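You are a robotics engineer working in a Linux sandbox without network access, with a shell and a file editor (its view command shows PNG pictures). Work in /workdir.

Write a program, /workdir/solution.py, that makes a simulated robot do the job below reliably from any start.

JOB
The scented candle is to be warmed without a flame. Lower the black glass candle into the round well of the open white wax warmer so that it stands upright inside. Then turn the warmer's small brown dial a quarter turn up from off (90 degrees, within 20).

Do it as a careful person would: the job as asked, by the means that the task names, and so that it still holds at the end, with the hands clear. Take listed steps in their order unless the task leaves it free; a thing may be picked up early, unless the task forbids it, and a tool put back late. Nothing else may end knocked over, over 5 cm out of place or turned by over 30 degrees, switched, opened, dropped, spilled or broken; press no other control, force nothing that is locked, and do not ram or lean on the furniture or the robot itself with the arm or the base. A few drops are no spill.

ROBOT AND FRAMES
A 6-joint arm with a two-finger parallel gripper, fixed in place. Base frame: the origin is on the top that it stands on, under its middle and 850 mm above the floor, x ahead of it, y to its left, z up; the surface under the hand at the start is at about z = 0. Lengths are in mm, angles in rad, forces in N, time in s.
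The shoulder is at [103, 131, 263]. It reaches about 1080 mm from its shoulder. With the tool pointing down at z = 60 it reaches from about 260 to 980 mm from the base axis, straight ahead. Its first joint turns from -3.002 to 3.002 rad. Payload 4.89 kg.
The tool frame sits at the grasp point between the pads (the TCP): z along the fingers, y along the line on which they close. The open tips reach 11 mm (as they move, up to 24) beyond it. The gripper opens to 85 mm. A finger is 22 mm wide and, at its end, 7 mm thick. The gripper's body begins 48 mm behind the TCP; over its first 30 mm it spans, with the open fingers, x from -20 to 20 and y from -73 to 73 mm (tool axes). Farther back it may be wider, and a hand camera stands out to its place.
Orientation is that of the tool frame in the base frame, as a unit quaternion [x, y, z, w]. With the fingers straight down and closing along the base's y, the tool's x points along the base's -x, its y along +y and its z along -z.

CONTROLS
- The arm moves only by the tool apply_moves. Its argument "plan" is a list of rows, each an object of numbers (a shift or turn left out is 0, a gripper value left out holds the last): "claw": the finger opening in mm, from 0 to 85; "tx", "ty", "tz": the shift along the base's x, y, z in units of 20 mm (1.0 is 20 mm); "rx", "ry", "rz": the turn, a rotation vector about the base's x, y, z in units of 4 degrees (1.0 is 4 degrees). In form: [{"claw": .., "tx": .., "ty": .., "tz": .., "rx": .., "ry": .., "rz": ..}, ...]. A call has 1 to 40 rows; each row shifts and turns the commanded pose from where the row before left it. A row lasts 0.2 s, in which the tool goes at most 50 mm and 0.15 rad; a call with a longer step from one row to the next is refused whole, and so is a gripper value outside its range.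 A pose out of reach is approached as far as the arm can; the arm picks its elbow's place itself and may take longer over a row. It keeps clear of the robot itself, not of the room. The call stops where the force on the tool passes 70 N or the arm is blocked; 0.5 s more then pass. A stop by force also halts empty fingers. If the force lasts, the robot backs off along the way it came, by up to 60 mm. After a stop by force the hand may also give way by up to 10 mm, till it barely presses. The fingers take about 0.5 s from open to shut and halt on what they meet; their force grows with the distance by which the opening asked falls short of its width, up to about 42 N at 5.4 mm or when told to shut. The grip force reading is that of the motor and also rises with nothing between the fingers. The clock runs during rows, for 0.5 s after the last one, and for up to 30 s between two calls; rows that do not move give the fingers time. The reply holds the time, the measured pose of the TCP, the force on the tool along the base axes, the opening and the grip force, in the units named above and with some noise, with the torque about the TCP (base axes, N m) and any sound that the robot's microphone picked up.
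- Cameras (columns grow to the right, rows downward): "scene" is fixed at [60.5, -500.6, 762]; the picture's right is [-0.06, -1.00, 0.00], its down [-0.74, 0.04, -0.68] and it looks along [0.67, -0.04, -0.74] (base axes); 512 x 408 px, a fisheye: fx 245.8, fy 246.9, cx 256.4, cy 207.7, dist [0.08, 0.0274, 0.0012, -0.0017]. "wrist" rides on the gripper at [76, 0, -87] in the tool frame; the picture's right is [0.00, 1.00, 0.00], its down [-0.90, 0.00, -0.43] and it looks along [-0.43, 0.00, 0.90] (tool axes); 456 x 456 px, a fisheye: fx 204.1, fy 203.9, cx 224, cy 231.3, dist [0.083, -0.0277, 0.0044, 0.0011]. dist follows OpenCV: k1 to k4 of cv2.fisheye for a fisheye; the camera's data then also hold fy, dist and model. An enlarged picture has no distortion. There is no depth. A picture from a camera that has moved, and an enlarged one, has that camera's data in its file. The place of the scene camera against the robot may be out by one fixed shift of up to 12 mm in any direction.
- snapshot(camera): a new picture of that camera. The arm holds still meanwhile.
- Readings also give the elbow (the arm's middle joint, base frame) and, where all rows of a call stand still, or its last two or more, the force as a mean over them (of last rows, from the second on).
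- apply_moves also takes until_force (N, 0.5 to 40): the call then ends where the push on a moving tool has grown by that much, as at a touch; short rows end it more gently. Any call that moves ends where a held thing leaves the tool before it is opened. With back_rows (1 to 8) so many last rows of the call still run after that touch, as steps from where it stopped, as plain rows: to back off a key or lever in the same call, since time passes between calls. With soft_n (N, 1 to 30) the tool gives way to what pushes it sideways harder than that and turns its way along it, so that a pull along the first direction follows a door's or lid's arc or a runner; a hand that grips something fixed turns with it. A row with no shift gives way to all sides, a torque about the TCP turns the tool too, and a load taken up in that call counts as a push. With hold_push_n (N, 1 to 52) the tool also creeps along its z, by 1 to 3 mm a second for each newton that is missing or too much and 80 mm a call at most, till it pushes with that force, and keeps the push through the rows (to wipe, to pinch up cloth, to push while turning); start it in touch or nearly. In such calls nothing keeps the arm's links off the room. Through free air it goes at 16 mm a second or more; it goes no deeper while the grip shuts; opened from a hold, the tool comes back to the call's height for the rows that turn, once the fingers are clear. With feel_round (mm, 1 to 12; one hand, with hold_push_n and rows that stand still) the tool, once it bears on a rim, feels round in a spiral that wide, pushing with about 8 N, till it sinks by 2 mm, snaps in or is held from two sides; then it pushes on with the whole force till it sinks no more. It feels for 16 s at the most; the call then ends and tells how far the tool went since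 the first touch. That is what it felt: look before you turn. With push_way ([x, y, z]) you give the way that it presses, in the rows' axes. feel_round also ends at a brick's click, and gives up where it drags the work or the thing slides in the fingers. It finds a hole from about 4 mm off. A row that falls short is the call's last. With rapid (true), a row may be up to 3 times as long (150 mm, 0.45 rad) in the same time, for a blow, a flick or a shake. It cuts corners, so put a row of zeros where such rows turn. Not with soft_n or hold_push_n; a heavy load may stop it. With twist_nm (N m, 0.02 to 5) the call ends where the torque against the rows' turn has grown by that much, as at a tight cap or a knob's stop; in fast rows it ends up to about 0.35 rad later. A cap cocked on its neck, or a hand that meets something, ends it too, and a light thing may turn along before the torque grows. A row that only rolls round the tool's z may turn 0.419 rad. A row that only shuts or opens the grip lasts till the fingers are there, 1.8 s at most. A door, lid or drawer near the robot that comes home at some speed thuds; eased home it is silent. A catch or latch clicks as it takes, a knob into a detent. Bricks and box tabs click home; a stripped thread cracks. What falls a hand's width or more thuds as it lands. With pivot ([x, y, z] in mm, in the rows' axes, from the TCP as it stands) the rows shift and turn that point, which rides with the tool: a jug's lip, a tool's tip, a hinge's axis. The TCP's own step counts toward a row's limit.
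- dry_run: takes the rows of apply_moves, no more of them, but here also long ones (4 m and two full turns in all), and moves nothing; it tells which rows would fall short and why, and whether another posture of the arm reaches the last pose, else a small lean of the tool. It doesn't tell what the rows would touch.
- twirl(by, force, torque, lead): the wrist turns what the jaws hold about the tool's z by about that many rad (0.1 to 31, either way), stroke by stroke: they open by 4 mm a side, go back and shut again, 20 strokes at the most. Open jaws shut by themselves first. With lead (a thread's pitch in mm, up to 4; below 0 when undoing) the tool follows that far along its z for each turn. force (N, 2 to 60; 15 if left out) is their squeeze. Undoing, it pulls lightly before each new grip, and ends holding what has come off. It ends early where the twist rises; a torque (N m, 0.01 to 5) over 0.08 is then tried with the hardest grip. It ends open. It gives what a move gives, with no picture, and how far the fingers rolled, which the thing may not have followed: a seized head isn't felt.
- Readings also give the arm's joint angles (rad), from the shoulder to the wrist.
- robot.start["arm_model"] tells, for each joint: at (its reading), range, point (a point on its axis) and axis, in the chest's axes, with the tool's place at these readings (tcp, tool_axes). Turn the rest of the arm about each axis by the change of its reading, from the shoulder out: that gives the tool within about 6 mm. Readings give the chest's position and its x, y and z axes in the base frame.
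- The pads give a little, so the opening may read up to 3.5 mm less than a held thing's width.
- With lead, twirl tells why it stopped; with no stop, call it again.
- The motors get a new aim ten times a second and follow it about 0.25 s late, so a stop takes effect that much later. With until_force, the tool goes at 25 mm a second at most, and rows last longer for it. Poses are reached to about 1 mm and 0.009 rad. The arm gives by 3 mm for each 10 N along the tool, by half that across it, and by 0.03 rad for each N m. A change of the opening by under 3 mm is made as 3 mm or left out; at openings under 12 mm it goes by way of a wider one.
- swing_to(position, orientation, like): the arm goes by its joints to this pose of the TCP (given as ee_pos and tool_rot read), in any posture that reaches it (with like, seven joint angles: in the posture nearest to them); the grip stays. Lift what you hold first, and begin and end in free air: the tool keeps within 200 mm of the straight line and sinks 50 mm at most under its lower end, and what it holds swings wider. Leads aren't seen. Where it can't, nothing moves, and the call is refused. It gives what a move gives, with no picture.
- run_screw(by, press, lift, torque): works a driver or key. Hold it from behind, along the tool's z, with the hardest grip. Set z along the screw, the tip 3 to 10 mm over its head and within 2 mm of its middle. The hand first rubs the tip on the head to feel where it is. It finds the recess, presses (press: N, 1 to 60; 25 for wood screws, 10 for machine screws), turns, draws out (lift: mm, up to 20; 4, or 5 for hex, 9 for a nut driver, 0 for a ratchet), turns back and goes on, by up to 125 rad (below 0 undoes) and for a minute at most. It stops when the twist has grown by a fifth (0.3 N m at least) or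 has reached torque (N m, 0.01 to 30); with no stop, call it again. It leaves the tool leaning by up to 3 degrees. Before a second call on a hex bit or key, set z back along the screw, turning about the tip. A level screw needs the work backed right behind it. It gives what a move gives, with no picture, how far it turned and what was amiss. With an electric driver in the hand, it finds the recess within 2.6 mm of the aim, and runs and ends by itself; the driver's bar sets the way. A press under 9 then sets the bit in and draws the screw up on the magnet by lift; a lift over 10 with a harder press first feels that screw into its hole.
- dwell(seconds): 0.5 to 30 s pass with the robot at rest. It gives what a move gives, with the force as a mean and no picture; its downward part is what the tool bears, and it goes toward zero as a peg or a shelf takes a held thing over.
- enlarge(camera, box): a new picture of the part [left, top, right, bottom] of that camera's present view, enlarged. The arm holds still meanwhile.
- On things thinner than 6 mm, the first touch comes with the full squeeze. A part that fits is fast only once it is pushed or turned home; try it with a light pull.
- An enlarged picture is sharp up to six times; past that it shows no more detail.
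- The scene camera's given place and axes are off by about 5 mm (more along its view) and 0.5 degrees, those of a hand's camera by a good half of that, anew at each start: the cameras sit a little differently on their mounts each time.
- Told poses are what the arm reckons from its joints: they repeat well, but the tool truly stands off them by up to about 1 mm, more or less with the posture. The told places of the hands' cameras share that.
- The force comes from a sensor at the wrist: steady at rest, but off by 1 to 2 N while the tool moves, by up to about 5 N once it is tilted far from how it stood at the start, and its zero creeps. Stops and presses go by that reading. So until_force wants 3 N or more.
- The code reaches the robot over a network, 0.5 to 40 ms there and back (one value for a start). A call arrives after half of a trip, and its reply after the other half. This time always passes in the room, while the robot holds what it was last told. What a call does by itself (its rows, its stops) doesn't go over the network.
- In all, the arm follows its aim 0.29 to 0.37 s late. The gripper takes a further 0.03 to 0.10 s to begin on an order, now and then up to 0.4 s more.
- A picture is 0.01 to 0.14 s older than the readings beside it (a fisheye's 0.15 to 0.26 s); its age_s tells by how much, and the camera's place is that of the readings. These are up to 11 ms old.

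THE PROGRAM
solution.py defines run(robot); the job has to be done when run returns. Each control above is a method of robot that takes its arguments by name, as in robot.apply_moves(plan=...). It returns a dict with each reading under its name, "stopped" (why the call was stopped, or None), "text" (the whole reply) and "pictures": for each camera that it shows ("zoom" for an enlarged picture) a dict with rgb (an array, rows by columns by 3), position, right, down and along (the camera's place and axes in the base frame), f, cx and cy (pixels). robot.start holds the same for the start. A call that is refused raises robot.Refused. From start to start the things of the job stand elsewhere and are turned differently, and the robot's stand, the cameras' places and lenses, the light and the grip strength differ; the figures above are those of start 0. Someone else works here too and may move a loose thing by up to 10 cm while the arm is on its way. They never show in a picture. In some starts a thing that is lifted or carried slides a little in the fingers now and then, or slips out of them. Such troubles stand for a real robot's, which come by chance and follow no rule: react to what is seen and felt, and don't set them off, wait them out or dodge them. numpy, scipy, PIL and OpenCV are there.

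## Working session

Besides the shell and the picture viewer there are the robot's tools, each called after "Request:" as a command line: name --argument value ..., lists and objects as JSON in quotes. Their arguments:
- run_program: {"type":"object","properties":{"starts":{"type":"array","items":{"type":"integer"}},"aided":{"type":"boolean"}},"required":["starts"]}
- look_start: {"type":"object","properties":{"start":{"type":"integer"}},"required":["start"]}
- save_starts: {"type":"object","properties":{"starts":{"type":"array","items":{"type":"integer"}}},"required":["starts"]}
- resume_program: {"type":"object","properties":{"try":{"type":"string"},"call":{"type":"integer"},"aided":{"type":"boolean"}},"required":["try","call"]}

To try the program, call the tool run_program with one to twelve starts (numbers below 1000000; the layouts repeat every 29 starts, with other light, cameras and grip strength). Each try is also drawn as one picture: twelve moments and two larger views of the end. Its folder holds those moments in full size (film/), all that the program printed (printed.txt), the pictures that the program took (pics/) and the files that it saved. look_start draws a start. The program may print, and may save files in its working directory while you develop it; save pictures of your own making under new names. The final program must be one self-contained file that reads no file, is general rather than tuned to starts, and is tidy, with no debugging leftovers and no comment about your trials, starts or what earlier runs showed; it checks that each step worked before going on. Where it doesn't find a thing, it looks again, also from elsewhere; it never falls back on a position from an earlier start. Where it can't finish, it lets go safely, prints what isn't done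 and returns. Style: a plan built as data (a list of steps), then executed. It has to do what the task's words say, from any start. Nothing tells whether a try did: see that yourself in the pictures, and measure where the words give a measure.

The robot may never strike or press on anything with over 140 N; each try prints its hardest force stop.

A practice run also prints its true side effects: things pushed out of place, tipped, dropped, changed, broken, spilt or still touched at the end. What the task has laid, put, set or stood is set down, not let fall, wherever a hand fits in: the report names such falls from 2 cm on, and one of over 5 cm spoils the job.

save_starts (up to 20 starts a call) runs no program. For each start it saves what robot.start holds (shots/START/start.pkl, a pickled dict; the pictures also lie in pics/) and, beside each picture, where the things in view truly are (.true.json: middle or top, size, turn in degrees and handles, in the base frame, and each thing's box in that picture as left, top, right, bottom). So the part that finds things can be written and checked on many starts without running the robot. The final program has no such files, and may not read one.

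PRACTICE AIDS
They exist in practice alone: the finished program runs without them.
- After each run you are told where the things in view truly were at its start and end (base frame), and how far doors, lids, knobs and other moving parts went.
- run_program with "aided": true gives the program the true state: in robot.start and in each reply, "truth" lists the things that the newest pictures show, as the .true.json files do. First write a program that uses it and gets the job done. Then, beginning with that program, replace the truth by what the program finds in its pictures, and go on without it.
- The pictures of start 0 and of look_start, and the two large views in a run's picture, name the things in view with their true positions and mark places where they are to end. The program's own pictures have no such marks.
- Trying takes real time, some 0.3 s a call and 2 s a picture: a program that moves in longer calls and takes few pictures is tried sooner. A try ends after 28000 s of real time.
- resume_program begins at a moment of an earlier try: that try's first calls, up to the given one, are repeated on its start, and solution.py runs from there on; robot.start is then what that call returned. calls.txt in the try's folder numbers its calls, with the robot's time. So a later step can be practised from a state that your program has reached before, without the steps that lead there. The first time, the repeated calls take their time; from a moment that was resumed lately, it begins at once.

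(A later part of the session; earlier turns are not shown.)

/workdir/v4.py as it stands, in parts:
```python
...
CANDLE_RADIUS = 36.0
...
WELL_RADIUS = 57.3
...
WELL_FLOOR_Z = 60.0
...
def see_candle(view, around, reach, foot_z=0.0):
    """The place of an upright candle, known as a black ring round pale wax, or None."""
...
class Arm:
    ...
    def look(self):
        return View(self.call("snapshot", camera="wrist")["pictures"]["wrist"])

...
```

Request:
run_program --starts '[108,118]'

```text
start 108: the program ran to its end; ended at 333 s after 190 calls; force stops 0; side effects: none; picture: runs/012_start108/film.png
truly, at the start (base frame, mm): scented candle middle [489.0, -358.0, 39.0], turned 44.0 degrees; wax pot top [752.0, -142.0, 60.0], turned -135.0 degrees; wax warmer dial middle [659.0, -88.0, 61.0], turned to 0.0 degrees (shut 0.0, open 180.0); nail lamp sixty second button middle [548.0, 7.0, 98.0], slid to -0.0 (shut 0.0, open 4.0); nail lamp thirty second button middle [508.0, 46.0, 98.0], slid to -0.0 (shut 0.0, open 4.0); nail lamp middle [548.0, 46.0, 48.0], turned -45.0 degrees; nail polish bottle middle [400.0, -117.0, 38.0], turned -45.0 degrees; nail polish bottle middle [378.0, -95.0, 38.0], turned -25.0 degrees; nail tip stand middle [474.0, -92.0, 17.0], turned -45.0 degrees; nail polish bottle middle [424.0, -141.0, 38.0], turned -35.0 degrees; nail tip stand middle [403.0, -21.0, 17.0], turned -45.0 degrees; nail polish bottle middle [354.0, -71.0, 38.0], turned -35.0 degrees; nail polish bottle middle [449.0, -166.0, 38.0], turned -25.0 degrees; nail polish bottle middle [329.0, -46.0, 38.0], turned -45.0 degrees; uv steriliser start button middle [375.0, 120.0, 43.0], slid to -0.0 (shut 0.0, open 4.0); mouth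 guard middle [523.0, -205.0, 10.0], turned -45.0 degrees
truly, at the end (base frame, mm): scented candle middle [737.0, -128.0, 99.0], turned -53.0 degrees; wax pot top [751.0, -141.0, 60.0], turned -135.0 degrees; wax warmer dial middle [658.0, -88.0, 61.0], turned to 90.4 degrees (shut 0.0, open 180.0); wax warmer lid middle [803.0, -192.0, 172.0], turned to 87.9 degrees (shut 0.0, open 88.0); nail lamp sixty second button middle [548.0, 7.0, 98.0], slid to -0.0 (shut 0.0, open 4.0); wax warmer middle [730.0, -120.0, 49.0], turned -135.0 degrees; nail lamp plug middle [741.0, 133.0, 150.0], turned -45.0 degrees; nail lamp thirty second button middle [508.0, 46.0, 98.0], slid to -0.0 (shut 0.0, open 4.0); nail lamp middle [548.0, 46.0, 48.0], turned -45.0 degrees; wax warmer plug middle [911.0, -36.0, 150.0], turned -45.0 degrees; brush soap bottle pump middle [635.0, -348.0, 171.0], slid to -0.0 (shut 0.0, open 13.0); wax warmer cord middle [853.0, -136.0, 52.0]; nail tip stand middle [474.0, -92.0, 17.0], turned -45.0 degrees; mouth guard middle [523.0, -205.0, 10.0], turned -45.0 degrees; nail lamp cord middle [695.0, 118.0, 29.0]; brush soap bottle middle [640.0, -343.0, 73.0], turned -45.0 degrees
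truly, parts that move: wax warmer dial turns from 0 (shut) to 180 (open) degrees: 0 at the start, 0 to 90.4 on the way, 90.4 at the end; nail lamp sixty second button slides from 0 (shut) to 4 (open) mm: -0 at the start, -0 to -0 on the way, -0 at the end; nail lamp thirty second button slides from 0 (shut) to 4 (open) mm: -0 at the start, -0 to -0 on the way, -0 at the end; uv steriliser start button slides from 0 (shut) to 4 (open) mm: -0 at the start, -0 to -0 on the way, -0 at the end; brush soap bottle pump slides from 0 (shut) to 13 (open) mm: -0 at the start, -0 to -0 on the way, -0 at the end; wax warmer lid turns from 0 (shut) to 88 (open) degrees: 87.9 at the start, 87.9 to 87.9 on the way, 87.9 at the end; top bench drawer slides from 0 (shut) to 400 (open) mm: 0 at the start, 0 to 0 on the way, 0 at the end; brush washer start button slides from 0 (shut) to 4 (open) mm: -0 at the start, -0 to -0 on the way, -0 at the end
Could not lift the candle: the candle has slid toward the fingertips.
Could not lift the candle: the candle has slipped out of the fingers.
Could not see the candle in the well: no upright candle is seen there.
Could not find the candle: the candle was not seen standing on the bench from any lookout.
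Could not turn the dial a quarter turn up: the fingers have not closed on the dial's ridge.
Could not see the dial at a quarter turn: the pointer is not seen there.
Done: the candle stands in the well and the dial is seen at 90 degrees.

start 118: the program ran to its end; ended at 312 s after 180 calls; force stops 0; side effects: none; picture: runs/012_start118/film.png
truly, at the start (base frame, mm): scented candle middle [299.0, -310.0, 39.0], turned -64.0 degrees; wax pot top [744.0, -156.0, 60.0], turned 38.0 degrees; wax warmer dial middle [829.0, -220.0, 61.0], turned to 0.0 degrees (shut 0.0, open 180.0); wax warmer lid middle [698.0, -98.0, 172.0], turned to 88.0 degrees (shut 0.0, open 88.0); toothpaste tube middle [690.0, 5.0, 675.0], turned -50.0 degrees; serum bottle middle [776.0, -85.0, 655.0], turned -40.0 degrees; cotton pad pack middle [748.0, -32.0, 675.0], turned -45.0 degrees; nail lamp sixty second button middle [583.0, -29.0, 98.0], slid to -0.0 (shut 0.0, open 4.0); brush soap bottle pump middle [670.0, -383.0, 171.0], slid to -0.0 (shut 0.0, open 13.0); nail lamp thirty second button middle [544.0, 11.0, 98.0], slid to -0.0 (shut 0.0, open 4.0); mouthwash bottle middle [833.0, -132.0, 700.0], turned 140.0 degrees; nail polish bottle middle [484.0, -201.0, 38.0], turned -25.0 degrees; nail polish bottle middle [460.0, -177.0, 38.0], turned -35.0 degrees; nail lamp middle [583.0, 11.0, 48.0], turned -45.0 degrees; nail tip stand middle [509.0, -127.0, 17.0], turned -45.0 degrees; nail polish bottle middle [435.0, -152.0, 38.0], turned -45.0 degrees
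truly, at the end (base frame, mm): scented candle middle [754.0, -173.0, 99.0], turned 44.0 degrees; wax pot top [744.0, -156.0, 60.0], turned 38.0 degrees; wax warmer dial middle [830.0, -221.0, 61.0], turned to 0.0 degrees (shut 0.0, open 180.0); uv steriliser start button middle [410.0, 85.0, 43.0], slid to -0.0 (shut 0.0, open 4.0); nail lamp thirty second button middle [544.0, 11.0, 98.0], slid to -0.0 (shut 0.0, open 4.0); uv steriliser lid middle [402.0, 205.0, 64.0], turned to -0.0 degrees (shut 0.0, open 105.0); pocket comb middle [315.0, 61.0, 7.0], turned -45.0 degrees; uv steriliser middle [388.0, 190.0, 29.0], turned -45.0 degrees; nail lamp sixty second button middle [583.0, -29.0, 98.0], slid to -0.0 (shut 0.0, open 4.0); nail polish bottle middle [364.0, -81.0, 38.0], turned -45.0 degrees; grooming tray middle [283.0, 28.0, 6.0], turned -45.0 degrees; nail tip stand middle [438.0, -56.0, 17.0], turned -45.0 degrees; tweezers middle [255.0, 57.0, 8.0], turned -45.0 degrees; nail polish bottle middle [389.0, -106.0, 38.0], turned -35.0 degrees; tongue scraper middle [255.0, -3.0, 7.0], turned -45.0 degrees; nail lamp middle [583.0, 11.0, 48.0], turned -45.0 degrees
truly, parts that move: wax warmer dial turns from 0 (shut) to 180 (open) degrees: 0 at the start, 0 to 1 on the way, 0 at the end; wax warmer lid turns from 0 (shut) to 88 (open) degrees: 88 at the start, 88 to 88 on the way, 88 at the end; nail lamp sixty second button slides from 0 (shut) to 4 (open) mm: -0 at the start, -0 to -0 on the way, -0 at the end; brush soap bottle pump slides from 0 (shut) to 13 (open) mm: -0 at the start, -0 to -0 on the way, -0 at the end; nail lamp thirty second button slides from 0 (shut) to 4 (open) mm: -0 at the start, -0 to -0 on the way, -0 at the end; brush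 washer start button slides from 0 (shut) to 4 (open) mm: -0 at the start, -0 to -0 on the way, -0 at the end; uv steriliser start button slides from 0 (shut) to 4 (open) mm: -0 at the start, -0 to -0 on the way, -0 at the end; uv steriliser lid turns from 0 (shut) to 105 (open) degrees: -0 at the start, -0 to -0 on the way, -0 at the end
Could not grip the candle: the candle is no longer where it was seen.
Could not lift the candle: the candle has slid toward the fingertips.
Could not see the candle in the well: no upright candle is seen there.
Could not find the candle: the candle was not seen standing on the bench from any lookout.
Could not see the candle in the well: no upright candle is seen there.
Could not find the candle: the candle was not seen standing on the bench from any lookout.
Could not turn the dial a quarter turn up: the fingers have not closed on the dial's ridge.
Could not see the candle in the well: no upright candle is seen there.
Could not find the candle: the candle was not seen standing on the bench from any lookout.
Not done: find the candle; grip the candle; lift the candle; carry the candle over the well; stand the candle in the well; see the candle in the well; find the dial; turn the dial a quarter turn up; see the dial at a quarter turn; take the hand clear.
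```

```bash
cd /workdir && ls && wc -l v4.py && cat v4.py
```

```text
aided.py
data.py
ev.py
ev2.py
ev3.py
ev4.py
ev5.py
ev6.py
geo.py
inject.txt
lib0.py
margins.py
mdir.py
mont.py
part_vision.py
pics
pm.py
runs
shots
solution.py
start0
summ.py
tr.py
tracewrap.txt
v1.py
v2.py
v3.py
v4.py
616 v4.py
"""Stand the scented candle in the wax warmer's well, then turn the dial a quarter turn up from off.

Everything is found with the wrist camera: a picture is laid out flat on the level plane in which
a feature lies (the candle's rim, the well's rim, the dial's pointer) and searched there for a
shape of known size. Lengths are in mm and angles in rad, in the base frame.
"""
from collections import Counter, namedtuple
from contextlib import suppress
from dataclasses import dataclass
from itertools import islice

import cv2
import numpy as np
from scipy.spatial.transform import Rotation

QUARTER_TURN = np.pi / 2

# The things. Places on the warmer are in its own frame: origin in the well, y toward the lid.
CANDLE_RADIUS = 36.0
CANDLE_HEIGHT = 78.0
WELL_RADIUS = 57.3
WELL_RIM_Z = 98.0
WELL_FLOOR_Z = 60.0
DIAL_PLACE = np.array([28.0, -103.0])
DISPLAY_PLACE = np.array([-32.0, -103.0])
PANEL_PLACES = np.array([(-50, -84), (-50, -121), (-25, -121), (0, -121), (0, -103), (0, -86), (50, -121), (50, -84)])
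PANEL_Z = 44.0
DIAL_BODY_Z = 62.0
DIAL_TOP_Z = 72.0
RIDGE_WIDTH = 6.0
POINTER_RADIUS = 9.0
DIAL_TOLERANCE = np.radians(10)

# Heights of the TCP.
TRAVEL_Z = 265.0  # the fingers pass over the warmer's lid and the wrist under the shelf
HOVER_Z = 200.0
CANDLE_VIEW_Z = 100.0
GRIP_Z = 57.0  # the whole pads on the glass, with their tips still above the rim of the well
DIAL_VIEW_Z = 135.0
DIAL_GRIP_Z = 94.0

# The hand. A stride is the length of one row of a move.
FULL_OPENING = 85.0
FINGER_PLAY = 11.0
MOST_SLIDE = 14.0
WRIST_RANGE = 2.95
FREE_STRIDE = 35.0
CARRY_STRIDE = 18.0
FEEL_STRIDE = 4.0
TURN_STRIDE = 0.1
ROWS_PER_CALL = 40

# The search: places from which the bench is looked over, with the camera toward the wall.
LOOKOUTS = ((650, -255), (435, -270), (550, -465), (270, -180), (480, -85), (325, -385), (380, 60))
LOOKOUT_HEADING = np.radians(225)
FAR_REACH = 350.0
NEAR_REACH = 130.0


class Trouble(Exception):
    """A step has not worked."""


def unit(angle):
    return np.array([np.cos(angle), np.sin(angle)])


def bearing(vector):
    return float(np.arctan2(vector[1], vector[0]))


def wrap(angle):
    return (angle + np.pi) % (2 * np.pi) - np.pi


def turned(vector, angle):
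    c, s = np.cos(angle), np.sin(angle)
    return np.array([c * vector[0] - s * vector[1], s * vector[0] + c * vector[1]])


def distance(a, b):
    return float(np.hypot(a[0] - b[0], a[1] - b[1]))


class Warmer(namedtuple("Warmer", "well yaw")):
    """The middle of the warmer's well and the way its body is turned."""

    @property
    def front(self):
        return self.yaw - QUARTER_TURN

    @property
    def dial(self):
        return self.well + turned(DIAL_PLACE, self.yaw)

    @property
    def porch(self):
        """A place on the robot's side from which the well is seen and reached, clear of the lid."""
        return min((self.well + turned((side, -25.0), self.yaw) for side in (-155.0, 155.0)), key=np.linalg.norm)

    def pointer(self, setting):
        """The way the pointer shows with the dial turned up, clockwise, by this much from off."""
        return self.yaw + QUARTER_TURN - setting


# ---------------------------------------------------------------- seeing

class View:
    """A picture with its camera; it gives log colours at points of the base frame."""

    def __init__(self, picture):
        self.camera = picture
        rgb = cv2.GaussianBlur(np.asarray(picture["rgb"], np.float32), (0, 0), 0.6)
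        self.log_rgb = np.log(rgb + 6.0)

    def pixels(self, points):
        cam = self.camera
        rays = np.asarray(points, float) - cam["position"]
        x, y, z = (rays @ np.asarray(cam[axis]) for axis in ("right", "down", "along"))
        if cam.get("model") == "fisheye":
            off_axis = np.hypot(x, y) + 1e-9
            angle = np.minimum(np.arctan2(off_axis, z), 1.5)
            scale = angle * np.polyval([*cam["dist"][::-1], 1.0], angle ** 2) / off_axis
        else:
            scale = 1.0 / np.maximum(z, 1e-3)
        return cam["cx"] + cam["f"] * x * scale, cam["cy"] + cam.get("fy", cam["f"]) * y * scale

    def colours(self, points):
        """Log colours at a 2-D array of points; NaN where the picture doesn't show them."""
        u, v = self.pixels(points)
        height, width = self.log_rgb.shape[:2]
        colours = cv2.remap(self.log_rgb, u.astype(np.float32), v.astype(np.float32), cv2.INTER_LINEAR)
        hidden = (u < 0) | (v < 0) | (u > width - 1) | (v > height - 1)
        if self.camera.get("model") == "fisheye":
            hidden |= np.hypot(u - self.camera["cx"], v - self.camera["cy"]) > 0.5 * width
        colours[hidden] = np.nan
        return colours


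def grid(centre, reach, step):
    """The [x, y] of a square grid; rows run along y and columns along x."""
    count = int(round(reach / step))
    ticks = step * np.arange(-count, count + 1)
    return np.stack(np.meshgrid(centre[0] + ticks, centre[1] + ticks), axis=-1)


def at_height(places, z):
    return np.concatenate([places, np.full(places.shape[:-1] + (1,), float(z))], axis=-1)


def circle(radius, count):
    return radius * unit(np.arange(count) * 2 * np.pi / count).T


def shifted(plane, offsets, step):
    """A stack of copies of a map, each giving the value that lies at an offset from a cell."""
    size = plane.shape[1::-1]
    return np.stack([cv2.warpAffine(plane, np.float32([[1, 0, -dx / step], [0, 1, -dy / step]]), size,
                                    borderMode=cv2.BORDER_REPLICATE) for dx, dy in offsets])


def evidence(contrast, full):
    """A contrast as a vote between 0 and 1; what is hidden gives none."""
    return np.clip(np.nan_to_num(contrast) / full, 0.0, 1.0)


def best_cell(scores):
    return np.unravel_index(np.argmax(scores), scores.shape)


def fit_rim(view, centre, z, radius):
    """The middle [x, y, z] of the level circle, dark inside and light outside, that fits best."""
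    spokes = circle(1.0, 72)
    seen_radius = radius
    for step, cells in ((1.0, 7), (0.25, 4)):
        places = grid(centre, cells * step, step).reshape(-1, 1, 2)
        fits = []
        for size in seen_radius + step * np.arange(-4, 5):
            outside, inside = (view.colours(at_height(places + (size + gap) * spokes, z)).mean(axis=-1)
                               for gap in (1.0, -1.0))
            votes = np.sqrt(evidence(outside - inside, 4.0)).sum(axis=1)
            fits.append((votes.max(), size, places[votes.argmax(), 0]))
        _, seen_radius, centre = max(fits, key=lambda fit: fit[0])
    eye = np.asarray(view.camera["position"])
    return eye + (np.append(centre, z) - eye) * radius / seen_radius


def see_candle(view, around, reach, foot_z=0.0):
    """The place of an upright candle, known as a black ring round pale wax, or None."""
    step, rim_z = 2.0, foot_z + CANDLE_HEIGHT
    places = grid(around, reach + CANDLE_RADIUS + 10, step)
    grey = view.colours(at_height(places, rim_z)).mean(axis=-1)
    rim = np.min([shifted(grey, circle(CANDLE_RADIUS - inset, 24), step) for inset in (0.0, 2.0, 4.0)], axis=0)
    wax = np.sort(shifted(grey, circle(11.0, 8), step), axis=0)[3]
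    outside = shifted(grey, circle(CANDLE_RADIUS + 6, 24), step)
    scores = evidence(wax - rim, 0.8).mean(axis=0) ** 3 * evidence(outside - rim, 0.8).mean(axis=0)
    scores[np.linalg.norm(places - around, axis=-1) > reach] = 0.0
    cell = best_cell(scores)
    if scores[cell] < 0.42:
        return None
    return fit_rim(view, places[cell], rim_z, CANDLE_RADIUS)[:2]


def see_slide(before, after, candle):
    """How far the candle has slid down in the fingers during a straight lift between two views."""
    top = at_height(np.stack([candle + circle(radius, 48) for radius in np.arange(4, CANDLE_RADIUS, 2)]), CANDLE_HEIGHT)
    lift = np.subtract(after.camera["position"], before.camera["position"])
    pattern = before.colours(top).ravel()
    likeness = [np.corrcoef(pattern, after.colours(top + lift - (0, 0, slide)).ravel())[0, 1] for slide in range(40)]
    return int(np.argmax(likeness))


def panel_yaw(view, well):
    """Which way round a well the beige panel lies, with its brown dial and dark display; and how surely."""
    yaws = np.radians(np.arange(360))

    def colours(places, z):
        around = np.stack([turned(place, yaws).T for place in places], axis=1)
        return view.colours(at_height(well[:2] + around, z + well[2] - WELL_RIM_Z))

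    panel = colours(PANEL_PLACES, PANEL_Z)
    dial = colours(DIAL_PLACE + circle(8.0, 12), DIAL_BODY_Z)
    display = colours(DISPLAY_PLACE + grid((0, 0), 1, 0.5).reshape(-1, 2) * (17, 7), PANEL_Z)
    rim = np.nan_to_num(colours([(WELL_RADIUS + 4, 0)], WELL_RIM_Z))[:, 0]
    white = rim[rim.sum(axis=1) >= np.median(rim.sum(axis=1))].mean(axis=0)
    plain = np.sort(panel, axis=1)[:, [len(PANEL_PLACES) // 2]]
    cues = (evidence((panel - white) @ (1, 0, -1), 0.08),
            evidence((plain - dial) @ (0, 1, 0), 0.6) * evidence((dial - plain) @ (1, -1, 0), 0.2),
            evidence((plain - display) @ (0, 0, 1), 0.4))
    scores = np.prod([cue.mean(axis=1) for cue in cues], axis=0)
    near_best = np.abs(wrap(yaws - yaws[scores.argmax()])) < 0.2
    return bearing(unit(yaws) @ (near_best * scores ** 2)), scores.max()


def see_warmer(view, around, reach):
    """The warmer, known by its dark well in a white rim with the panel beside it, or None."""
    step = 2.0
    places = grid(around, reach + WELL_RADIUS + 6, step)
    grey = view.colours(at_height(places, WELL_RIM_Z)).mean(axis=-1)
    outside, inside = (shifted(grey, circle(WELL_RADIUS + gap, 32), step) for gap in (3.5, -3.5))
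    scores = evidence(outside - inside, 0.5).mean(axis=0)
    scores[np.linalg.norm(places - around, axis=-1) > reach] = 0.0
    for _ in range(4):
        cell = best_cell(scores)
        well = fit_rim(view, places[cell], WELL_RIM_Z, WELL_RADIUS)
        yaw, certainty = panel_yaw(view, well)
        if scores[cell] > 0.45 and scores[cell] * certainty > 0.3:
            return Warmer(well[:2], yaw)
        scores[np.linalg.norm(places - places[cell], axis=-1) < 40] = 0.0
    return None


def see_dial(view, warmer):
    """The dial's axis and how far it is turned up, from its thin red pointer, or None."""
    step = 0.25
    places = grid(warmer.dial, 30.0, step)
    red, green, blue = np.moveaxis(view.colours(at_height(places, DIAL_TOP_Z)), -1, 0)
    redness = np.nan_to_num(red + blue - 2 * green)
    patch = grid((0.0, 0.0), 6.0, step)
    best_score, best = 0.4, None
    for setting in np.radians(np.arange(-30, 140, 2)):
        way = unit(warmer.pointer(setting))
        along, across = np.abs(patch @ way), np.abs(patch @ turned(way, QUARTER_TURN))
        length = np.clip((4.3 - along) / step, 0, 1)
        bar = length * np.clip((1.1 - across) / step, 0, 1)
        flanks = length * np.clip((0.9 - np.abs(across - 2.1)) / step, 0, 1)
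        scores = cv2.filter2D(redness, -1, (bar / bar.sum() - flanks / flanks.sum()).astype(np.float32))
        axes = places - POINTER_RADIUS * way
        scores[np.linalg.norm(axes - warmer.dial, axis=-1) > 15.0] = 0.0
        cell = best_cell(scores)
        if scores[cell] > best_score:
            best_score, best = scores[cell], (axes[cell], setting)
    return best


def open_side(view, candle):
    """A vector from the candle away from the things near it, the longer the more crowded it stands."""
    step = 2.0
    places = grid(candle, 150.0, step)
    colours = cv2.GaussianBlur(view.colours(at_height(places, 0.0)), (0, 0), 0.7)
    edges = np.hypot(*np.gradient(colours, axis=(0, 1))).max(axis=-1)
    offsets = places - candle
    span = np.linalg.norm(offsets, axis=-1)
    clutter = evidence(edges - 0.06, 0.08) * ((span > 65) & (span < 150))
    return -np.tensordot(clutter / np.maximum(span, 1) ** 2, offsets, 2)


# ---------------------------------------------------------------- moving

class Arm:
    """The robot with its fingers pointing down. Its heading is the tool's x, the side with the camera."""

    def __init__(self, robot):
        self.robot = robot
        self.reading = robot.start
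        self.shoulder_axis = np.add(robot.start["chest position"], robot.start["arm_model"]["point"][0])[:2]

    @property
    def position(self):
        return np.array(self.reading["ee_pos"], float)

    @property
    def rotation(self):
        return Rotation.from_quat(self.reading["tool_rot"])

    @property
    def heading(self):
        return bearing(self.rotation.apply([1.0, 0.0, 0.0]))

    @property
    def opening(self):
        return self.reading["gripper_width"]

    @property
    def holds_candle(self):
        return abs(self.opening - 2 * CANDLE_RADIUS) < 6.0

    def call(self, control, **arguments):
        try:
            return getattr(self.robot, control)(**arguments)
        except self.robot.Refused as refusal:
            raise Trouble(f"{control} was refused: {refusal}") from refusal

    def follow(self, rows, **guard):
        """Run rows; return why they were stopped, or None."""
        for first in range(0, len(rows), ROWS_PER_CALL):
            self.reading = self.call("apply_moves", plan=rows[first:first + ROWS_PER_CALL], **guard)
            if self.reading["stopped"]:
                return self.reading["stopped"]
        return None

    def rows_to(self, goal, turn, stride):
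        """Rows that ease along a straight line to a goal, turning on the way, and then let the arm settle."""
        shift = goal - self.position
        count = int(np.ceil(max(np.linalg.norm(shift) / stride, abs(turn) / TURN_STRIDE))) + 2
        pace = np.array([min(row + 1, count - row, 3) for row in range(count)] + [0, 0])
        rows, rotation, heading = [], self.rotation, self.heading
        for share in pace / pace.sum():
            heading += share * turn
            upright = Rotation.from_euler("xz", (np.pi, heading))
            steps = (*share * shift / 20.0, *np.degrees((upright * rotation.inv()).as_rotvec()) / 4.0)
            rows.append(dict(zip(("tx", "ty", "tz", "rx", "ry", "rz"), map(float, steps))))
            rotation = upright
        return rows

    def turn_toward(self, heading, goal):
        """The turn that comes nearest to a heading at a goal within the range of the wrist."""
        shoulder, *_, wrist = self.reading["joint angles"]
        sideways = (self.position[:2] - self.shoulder_axis) @ unit(shoulder + QUARTER_TURN)
        reach = goal[:2] - self.shoulder_axis
        wrist += wrap(bearing(reach) - np.arcsin(min(sideways / np.linalg.norm(reach), 1.0)) - shoulder)
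        return wrist - np.clip(wrap(wrist + self.heading - heading), -WRIST_RANGE, WRIST_RANGE)

    def move(self, place=None, z=None, heading=None):
        """Move through free air; what isn't given stays as it is."""
        here, laden = self.position, self.holds_candle
        goal = np.append(here[:2] if place is None else place, here[2] if z is None else z)
        turn = 0.0 if heading is None else self.turn_toward(heading, goal)
        stop = self.follow(self.rows_to(goal, turn, CARRY_STRIDE if laden else FREE_STRIDE))
        if laden and not self.holds_candle:
            raise Trouble("the candle has slipped out of the fingers")
        if stop or np.linalg.norm(self.position - goal) > 8.0:
            raise Trouble(stop or "the hand has not reached its place")

    def feel_down(self, z, force=5.0):
        """Go down slowly to a height; return whether something stopped the hand before it."""
        rows = self.rows_to(np.append(self.position[:2], z), 0.0, FEEL_STRIDE)
        return self.follow(rows, until_force=force) is not None

    def grip(self, opening):
        self.follow([{"claw": float(opening)}])

    def look(self):
        return View(self.call("snapshot", camera="wrist")["pictures"]["wrist"])

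    def look_closely(self, point):
        view, half = self.look(), 46
        height, width = view.log_rgb.shape[:2]
        u, v = np.clip(view.pixels(point), half, (width - half, height - half)).astype(int).tolist()
        box = [u - half, v - half, u + half, v + half]
        return View(self.call("enlarge", camera="wrist", box=box)["pictures"]["zoom"])


# ---------------------------------------------------------------- the steps

@dataclass
class Job:
    """The arm and what has been found out so far."""
    arm: Arm
    warmer: Warmer = None
    candle: np.ndarray = None
    grip_heading: float = 0.0
    blocked_grips: int = 0
    dial: np.ndarray = None
    setting: float = 0.0


def sightings(arm, see):
    """What `see` finds from where the hand is, and then from one lookout after another."""
    for place, heading in [(arm.position[:2], None)] + [(lookout, LOOKOUT_HEADING) for lookout in LOOKOUTS]:
        arm.move(place, TRAVEL_Z, heading)
        found = see(arm.look(), place, FAR_REACH)
        if found is not None:
            yield found


def find_warmer(job):
    arm = job.arm
    for guess in sightings(arm, see_warmer):
        arm.move(guess.porch, heading=guess.front)
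        warmer = see_warmer(arm.look(), guess.well, NEAR_REACH)
        if warmer is not None:
            job.warmer = warmer
            return
    raise Trouble("the warmer was not seen from any lookout")


def find_candle(job):
    """Find the candle and choose a heading that keeps the fingers and the camera off its neighbours."""
    arm = job.arm
    for guess in sightings(arm, see_candle):
        arm.move(guess, heading=LOOKOUT_HEADING)
        view = arm.look()
        candle = see_candle(view, guess, NEAR_REACH)
        if candle is not None:
            side = open_side(view, candle) + 4.0 * unit(bearing(candle - job.warmer.well))
            job.candle = candle
            job.grip_heading = bearing(side) + (0.0, -0.7, 0.7)[job.blocked_grips % 3]
            return
    raise Trouble("the candle was not seen standing on the bench from any lookout")


def reach_down(job, z):
    if job.arm.feel_down(z):
        job.blocked_grips += 1
        raise Trouble("something is in the way of the fingers")


def grip_candle(job):
    arm = job.arm
    arm.move(job.candle, heading=job.grip_heading)
    arm.move(z=HOVER_Z)
    reach_down(job, CANDLE_VIEW_Z)
    for leeway in (12.0, 3.0):
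        candle = see_candle(arm.look(), job.candle, NEAR_REACH)
        if candle is None or distance(candle, job.candle) > leeway:
            raise Trouble("the candle is no longer where it was seen")
        job.candle = candle
        arm.move(candle)
    reach_down(job, GRIP_Z)
    arm.grip(0.0)
    if not arm.holds_candle:
        raise Trouble("the fingers have not closed on the candle")


def lift_candle(job):
    arm = job.arm
    gripped = arm.look()
    arm.move(z=TRAVEL_Z)
    if see_slide(gripped, arm.look(), job.candle) > MOST_SLIDE:
        raise Trouble("the candle has slid toward the fingertips")


def carry_candle(job):
    """Carry the candle to the warmer, which is found anew from beside it and then from above."""
    arm, known = job.arm, job.warmer
    for place in (known.porch, known.porch + 0.3 * (known.porch - known.well)):
        arm.move(place, heading=known.front)
        warmer = see_warmer(arm.look(), known.well, NEAR_REACH)
        if warmer is not None:
            break
    else:
        raise Trouble("the warmer is no longer where it was seen")
    if distance(warmer.well, known.well) > 15.0:
        arm.move(warmer.porch, heading=warmer.front)
    arm.move(warmer.well, heading=warmer.front)
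    arm.move(z=HOVER_Z)
    job.warmer = see_warmer(arm.look(), warmer.well, NEAR_REACH) or warmer
    if distance(job.warmer.well, warmer.well) > 20.0:
        raise Trouble("the warmer has moved")
    arm.move(job.warmer.well)


def lower_until_borne(arm, floor_z):
    """Lower the candle until it is stopped twice at one height: a slide in the fingers feels like a touch."""
    while arm.holds_candle:
        before = arm.position[2]
        if not arm.feel_down(floor_z + GRIP_Z - 12.0):
            return False
        if before - arm.position[2] < 3.0:
            return arm.holds_candle
    return False


def stand_candle(job):
    arm = job.arm
    if not lower_until_borne(arm, WELL_FLOOR_Z) or arm.position[2] > WELL_RIM_Z + GRIP_Z - 5.0:
        raise Trouble("the candle has not come down on the floor of the well")
    arm.grip(FULL_OPENING)
    arm.move(z=HOVER_Z)


def check_candle(job):
    """Look into the well; unless the hand is still over it, the warmer is found anew first."""
    arm = job.arm
    if np.linalg.norm(arm.position - (*job.warmer.well, HOVER_Z)) > 20.0:
        find_warmer(job)
        arm.move(job.warmer.well)
        arm.move(z=HOVER_Z)
    if see_candle(arm.look(), job.warmer.well, 18.0, WELL_FLOOR_Z) is None:
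        raise Trouble("no upright candle is seen there")


def dial_sightings(job):
    """(Heading, axis, setting) from one heading after another, since glare can wash the pointer out."""
    arm, warmer = job.arm, job.warmer
    for turn in (QUARTER_TURN, 0.0, QUARTER_TURN / 2):
        arm.move(heading=warmer.front - turn)
        found = see_dial(arm.look_closely([*warmer.dial, DIAL_TOP_Z]), warmer)
        if found is not None:
            yield (arm.heading, *found)


def find_dial(job):
    """Fit the dial's axis to two sightings: the camera's own small error turns with the hand and drops out."""
    arm, warmer = job.arm, job.warmer
    arm.move(warmer.dial)
    arm.grip(RIDGE_WIDTH + FINGER_PLAY)
    arm.move(z=DIAL_VIEW_Z, heading=warmer.front - QUARTER_TURN)
    seen = list(islice(dial_sightings(job), 2))
    if not seen:
        raise Trouble("the dial's pointer is not seen")
    headings, axes, settings = zip(*seen)
    terms = [(1.0, np.exp(1j * heading)) for heading in headings] + [(0.0, 0.15)]
    axis, _ = np.linalg.lstsq(np.array(terms), [complex(*place) for place in axes] + [0.0], rcond=None)[0]
    job.dial, job.setting = np.array([axis.real, axis.imag]), settings[-1]


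def turn_dial(job):
    arm, warmer = job.arm, job.warmer
    arm.move(job.dial, heading=warmer.pointer(job.setting) + np.pi)
    if not arm.feel_down(DIAL_GRIP_Z - 8.0, force=3.5) or arm.position[2] > DIAL_GRIP_Z + 6.0:
        raise Trouble("the fingers have not come down on the dial")
    arm.grip(0.0)
    if abs(arm.opening - RIDGE_WIDTH) > 2.5:
        raise Trouble("the fingers have not closed on the dial's ridge")
    arm.move(heading=warmer.pointer(QUARTER_TURN) + np.pi)
    arm.grip(RIDGE_WIDTH + FINGER_PLAY)
    arm.move(z=DIAL_VIEW_Z)


def check_dial(job):
    for _, _, setting in dial_sightings(job):
        if abs(setting - QUARTER_TURN) < DIAL_TOLERANCE:
            job.setting = setting
            return
    raise Trouble("the pointer is not seen there")


def withdraw(job):
    job.arm.move(z=TRAVEL_Z)
    job.arm.grip(FULL_OPENING)


def let_go(job):
    """Put the candle back if it is still in the hand, free the fingers and rise."""
    arm = job.arm
    with suppress(Trouble):
        if arm.holds_candle and distance(arm.position, job.candle) > 20.0:
            arm.move(z=TRAVEL_Z)
            arm.move(job.warmer.porch)
            arm.move(job.candle, heading=job.grip_heading)
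    with suppress(Trouble):
        lower_until_borne(arm, 0.0)
        arm.grip(min(arm.opening + FINGER_PLAY, FULL_OPENING))
        withdraw(job)


# ---------------------------------------------------------------- the plan

Step = namedtuple("Step", "aim action tries retry_from")

PLAN = [
    Step("find the warmer", find_warmer, 2, find_warmer),
    Step("find the candle", find_candle, 3, check_candle),
    Step("grip the candle", grip_candle, 7, find_candle),
    Step("lift the candle", lift_candle, 10, find_candle),
    Step("carry the candle over the well", carry_candle, 4, check_candle),
    Step("stand the candle in the well", stand_candle, 4, check_candle),
    Step("see the candle in the well", check_candle, 8, find_candle),
    Step("find the dial", find_dial, 3, check_candle),
    Step("turn the dial a quarter turn up", turn_dial, 4, check_candle),
    Step("see the dial at a quarter turn", check_dial, 4, check_candle),
    Step("take the hand clear", withdraw, 2, withdraw),
]


def run(robot):
    job = Job(Arm(robot))
    actions = [step.action for step in PLAN]
    failures = Counter()
    index = 0
    while index < len(PLAN):
        step = PLAN[index]
        try:
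            step.action(job)
            index += 1
        except Trouble as trouble:
            print(f"Could not {step.aim}: {trouble}.")
            let_go(job)
            failures[step] += 1
            if failures[step] == step.tries:
                print("Not done: " + "; ".join(left.aim for left in PLAN[index:]) + ".")
                return
            index = actions.index(step.retry_from)
    print(f"Done: the candle stands in the well and the dial is seen at {np.degrees(job.setting):.0f} degrees.")
```

```bash
cd /workdir && cp v4.py v5.py && python - <<'E'
s=open('v5.py').read()
s=s.replace('WELL_FLOOR_Z = 60.0\n','WELL_FLOOR_Z = 60.0\nWELL_PLAY = WELL_RADIUS - CANDLE_RADIUS\n')
s=s.replace('see_candle(arm.look(), job.warmer.well, 18.0, WELL_FLOOR_Z)','see_candle(arm.look(), job.warmer.well, WELL_PLAY + 6.0, WELL_FLOOR_Z)')
open('v5.py','w').write(s)
E
diff v4.py v5.py; awk 'length>120{print FILENAME": "FNR": "length}' v5.py; python -m pyflakes v5.py 2>&1 | head; for c in $(grep -oE '^[A-Z_]+ =' v5.py | tr -d ' ='); do n=$(grep -cw $c v5.py); [ $n -lt 2 ] && echo unused $c; done; ls runs; ls runs/012*; ls runs/012*/pics | head -80; cat margins.py
```

```text
23a24
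> WELL_PLAY = WELL_RADIUS - CANDLE_RADIUS
510c511
<     if see_candle(arm.look(), job.warmer.well, 18.0, WELL_FLOOR_Z) is None:
---
>     if see_candle(arm.look(), job.warmer.well, WELL_PLAY + 6.0, WELL_FLOOR_Z) is None:
python3.13: No module named pyflakes
003_start0
004_start0
005_start1
005_start15
005_start17
005_start2
005_start21
005_start26
006_start10
006_start14
006_start19
006_start2
006_start22
006_start23
006_start27
006_start28
006_start3
006_start4
006_start7
006_start8
007_start100
007_start101
007_start102
008_start103
008_start104
008_start105
008_start106
008_start107
008_start108
008_start109
008_start110
008_start111
008_start112
008_start113
008_start114
009_start14
009_start19
009_start7
010_start2
010_start7
010_start8
011_start115
011_start116
011_start117
011_start118
011_start119
011_start120
011_start121
011_start2
012_start108
012_start118
runs/012_start108:
calls.txt
film
film.png
pics
printed.txt
solution.py
trace.txt

runs/012_start118:
calls.txt
film
film.png
pics
printed.txt
solution.py
trace.txt
runs/012_start108/pics:
000_scene.json
000_scene.png
000_wrist.json
000_wrist.png
002_wrist.json
002_wrist.png
005_wrist.json
005_wrist.png
007_wrist.json
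007_wrist.png
010_wrist.json
010_wrist.png
015_wrist.json
015_wrist.png
017_wrist.json
017_wrist.png
022_wrist.json
022_wrist.png
025_wrist.json
025_wrist.png
036_wrist.json
036_wrist.png
038_wrist.json
038_wrist.png
044_wrist.json
044_wrist.png
046_wrist.json
046_wrist.png
051_wrist.json
051_wrist.png
058_wrist.json
058_wrist.png
061_wrist.json
061_wrist.png
066_wrist.json
066_wrist.png
068_wrist.json
068_wrist.png
073_wrist.json
073_wrist.png
076_wrist.json
076_wrist.png
078_wrist.json
078_wrist.png
082_wrist.json
082_wrist.png
094_wrist.json
094_wrist.png
096_wrist.json
096_wrist.png
100_wrist.json
100_wrist.png
105_wrist.json
105_wrist.png
108_wrist.json
108_wrist.png
110_wrist.json
110_wrist.png
112_wrist.json
112_wrist.png
115_wrist.json
115_wrist.png
117_wrist.json
117_wrist.png
119_wrist.json
119_wrist.png
122_wrist.json
122_wrist.png
127_wrist.json
127_wrist.png
129_wrist.json
129_wrist.png
132_wrist.json
132_wrist.png
135_wrist.json
135_wrist.png
141_wrist.json
141_wrist.png
142_zoom.json
import sys,glob,json,re,numpy as np
from PIL import Image
src=open('v3.py').read()
src=src.replace("    if scores[cell] < 0.42:","    LOG.append(('cand',foot_z,reach,float(scores[cell])))\n    if scores[cell] < 0.42:")
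src=src.replace("        if scores[cell] > 0.45 and","        LOG.append(('warm',reach,float(scores[cell]),float(certainty)))\n        if scores[cell] > 0.45 and")
src=src.replace("    return best\n","    LOG.append(('dial',float(best_score)))\n    return best\n")
G={'LOG':[],'__name__':'builtins'}; exec(src,G)
def load(fn):
    c=json.load(open(fn[:-4]+'.json')); c={k:(np.array(v) if isinstance(v,list) else v) for k,v in c.items()}; c['rgb']=np.array(Image.open(fn).convert('RGB')); return c
for d in sorted(sum((glob.glob(p) for p in sys.argv[1:]),[])):
    out=[];W=None
    fs=sorted(glob.glob(d+'/pics/*_wrist.png')+glob.glob(d+'/pics/*_zoom.png'))[1:]
    for fn in fs:
        c=load(fn); v=G['View'](c); G['LOG'].clear()
        if 'zoom' in fn:
            G['see_dial'](v,W); out.append('D%.2f'%G['LOG'][-1][1]); continue
        z=c['position'][2]-87; a=c['along'][:2]/np.linalg.norm(c['along'][:2]); tcp=c['position'][:2]+76*a
        if 80<z<110: G['see_candle'](v,tcp,130); out.append('c%.2f'%G['LOG'][-1][3])
        elif 190<z<210:
            w=G['see_warmer'](v,tcp,130); out.append('w%.2f/%.2f'%G['LOG'][-1][2:] if G['LOG'] else 'w-'); 
            if w is not None and not any(o[0]=='i' for o in out): W=w
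            G['see_candle'](v,tcp,18,60); out.append('i%.2f'%G['LOG'][-1][3])
        elif z>250:
            w=G['see_warmer'](v,tcp,350)
            if w is not None: out.append('W%.2f/%.2f'%G['LOG'][-1][2:])
            p=G['see_candle'](v,tcp,350)
            if p is not None and np.linalg.norm(p-tcp)<12: out.append('C%.2f'%G['LOG'][-1][3])
    print(d[9:],' '.join(out).replace('0.','.'))
```

```bash
cd /workdir && sed -e "s/open('v3.py')/open('v5.py')/" -e "s/v,tcp,18,60/v,tcp,27.3,60/" margins.py > margins5.py && python margins5.py 'runs/012*' 'runs/011*' ; cp v5.py solution.py
```

```text
start115 W.61/.81 W1.00/.92 W1.00/.92 W.95/.96 C.98 c.95 c.94 W1.00/.93 w.82/.88 i.05 w1.00/.93 i.74 D1.08 D1.05 D1.02
start116 W.97/.95 W.98/.99 W.99/.95 W.99/.91 C.83 c.82 c.76 C.82 c1.00 c1.00 W.99/.98 w.75/.87 i.04 w.98/.80 i.78 D1.02 D.99 D.96
start117 W1.00/.93 W1.00/.91 W1.00/.94 W.99/.97 C.91 c.90 c.89 W1.00/.94 w.68/.90 i.04 w1.00/.90 i.78 D1.07 D1.05 D1.00
start118 W1.00/.97 W.99/.95 W.99/.96 C.96 c.85 C.90 c1.00 c1.00 W.94/.95 w.67/.92 i.16 w.85/.95 i.64 D.92 D.99 D.91
start119 W.68/.87 W1.00/.93 W1.00/.94 W.69/.91 C.87 c.92 c.91 W1.00/.96 w.83/.85 i.10 w1.00/.71 i.68 D.99 D.96 D.92
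start120 W.87/.98 W.99/.94 W.99/.96 W.96/.97 C.79 c.89 c.87 W1.00/.97 w.84/.91 i.12 w1.00/.93 i.77 D1.02 D1.00 D.97
start121 W1.00/.97 W1.00/.92 W1.00/.96 W1.00/.91 C.89 c.96 c.96 W1.00/.94 w.83/.89 i.07 w1.00/.91 i.73 D1.03 D1.00 D.95
start2 W1.00/.95 W1.00/.89 W1.00/.90 C.98 c1.00 C.96 c1.00 c1.00 W.99/.91 w.68/.88 i.02 w.85/.89 i.65 D1.12 D1.09 D1.09
start108 W.90/1.00 W.99/.89 W.98/.88 W.72/.92 C.95 c.94 c.95 W.64/.81 C.92 W.68/.74 C.96 c.95 c.95 W.77/.80 C.94 c.92 c.91 W.94/.91 w.60/.81 i.15 W.95/.53 W.85/.88 w.89/.59 i.61 W.94/.50 W.75/.90 W.72/.56 W.76/.93 W.83/.62 w.88/.55 i.58 D.53 D.93 W.88/.86 W.84/.63 w.87/.59 i.59 D.50 D.93 D.40 D.99 D.79 W.80/.58 W.85/.62 w.88/.50 i.59 D.43 D.97 D.40 D.98
start118 W1.00/.98 W1.00/.92 W1.00/.92 C.94 c.41 C.90 c.90 c.90 C.89 C.88 c.89 c.87 W.98/.96 w.64/.95 i.18 W.94/.65 W.92/.95 w.91/.92 i.61 W.97/.91 W.77/.81 W.76/.95 W.91/.93 w.90/.90 i.62 W.98/.94 W.78/.72 W.78/.76 W.91/.58 w.91/.56 i.62 D.91 D.99 W.80/.78 W.88/.96 w.91/.92 i.60 W.96/.94 W.79/.96
```

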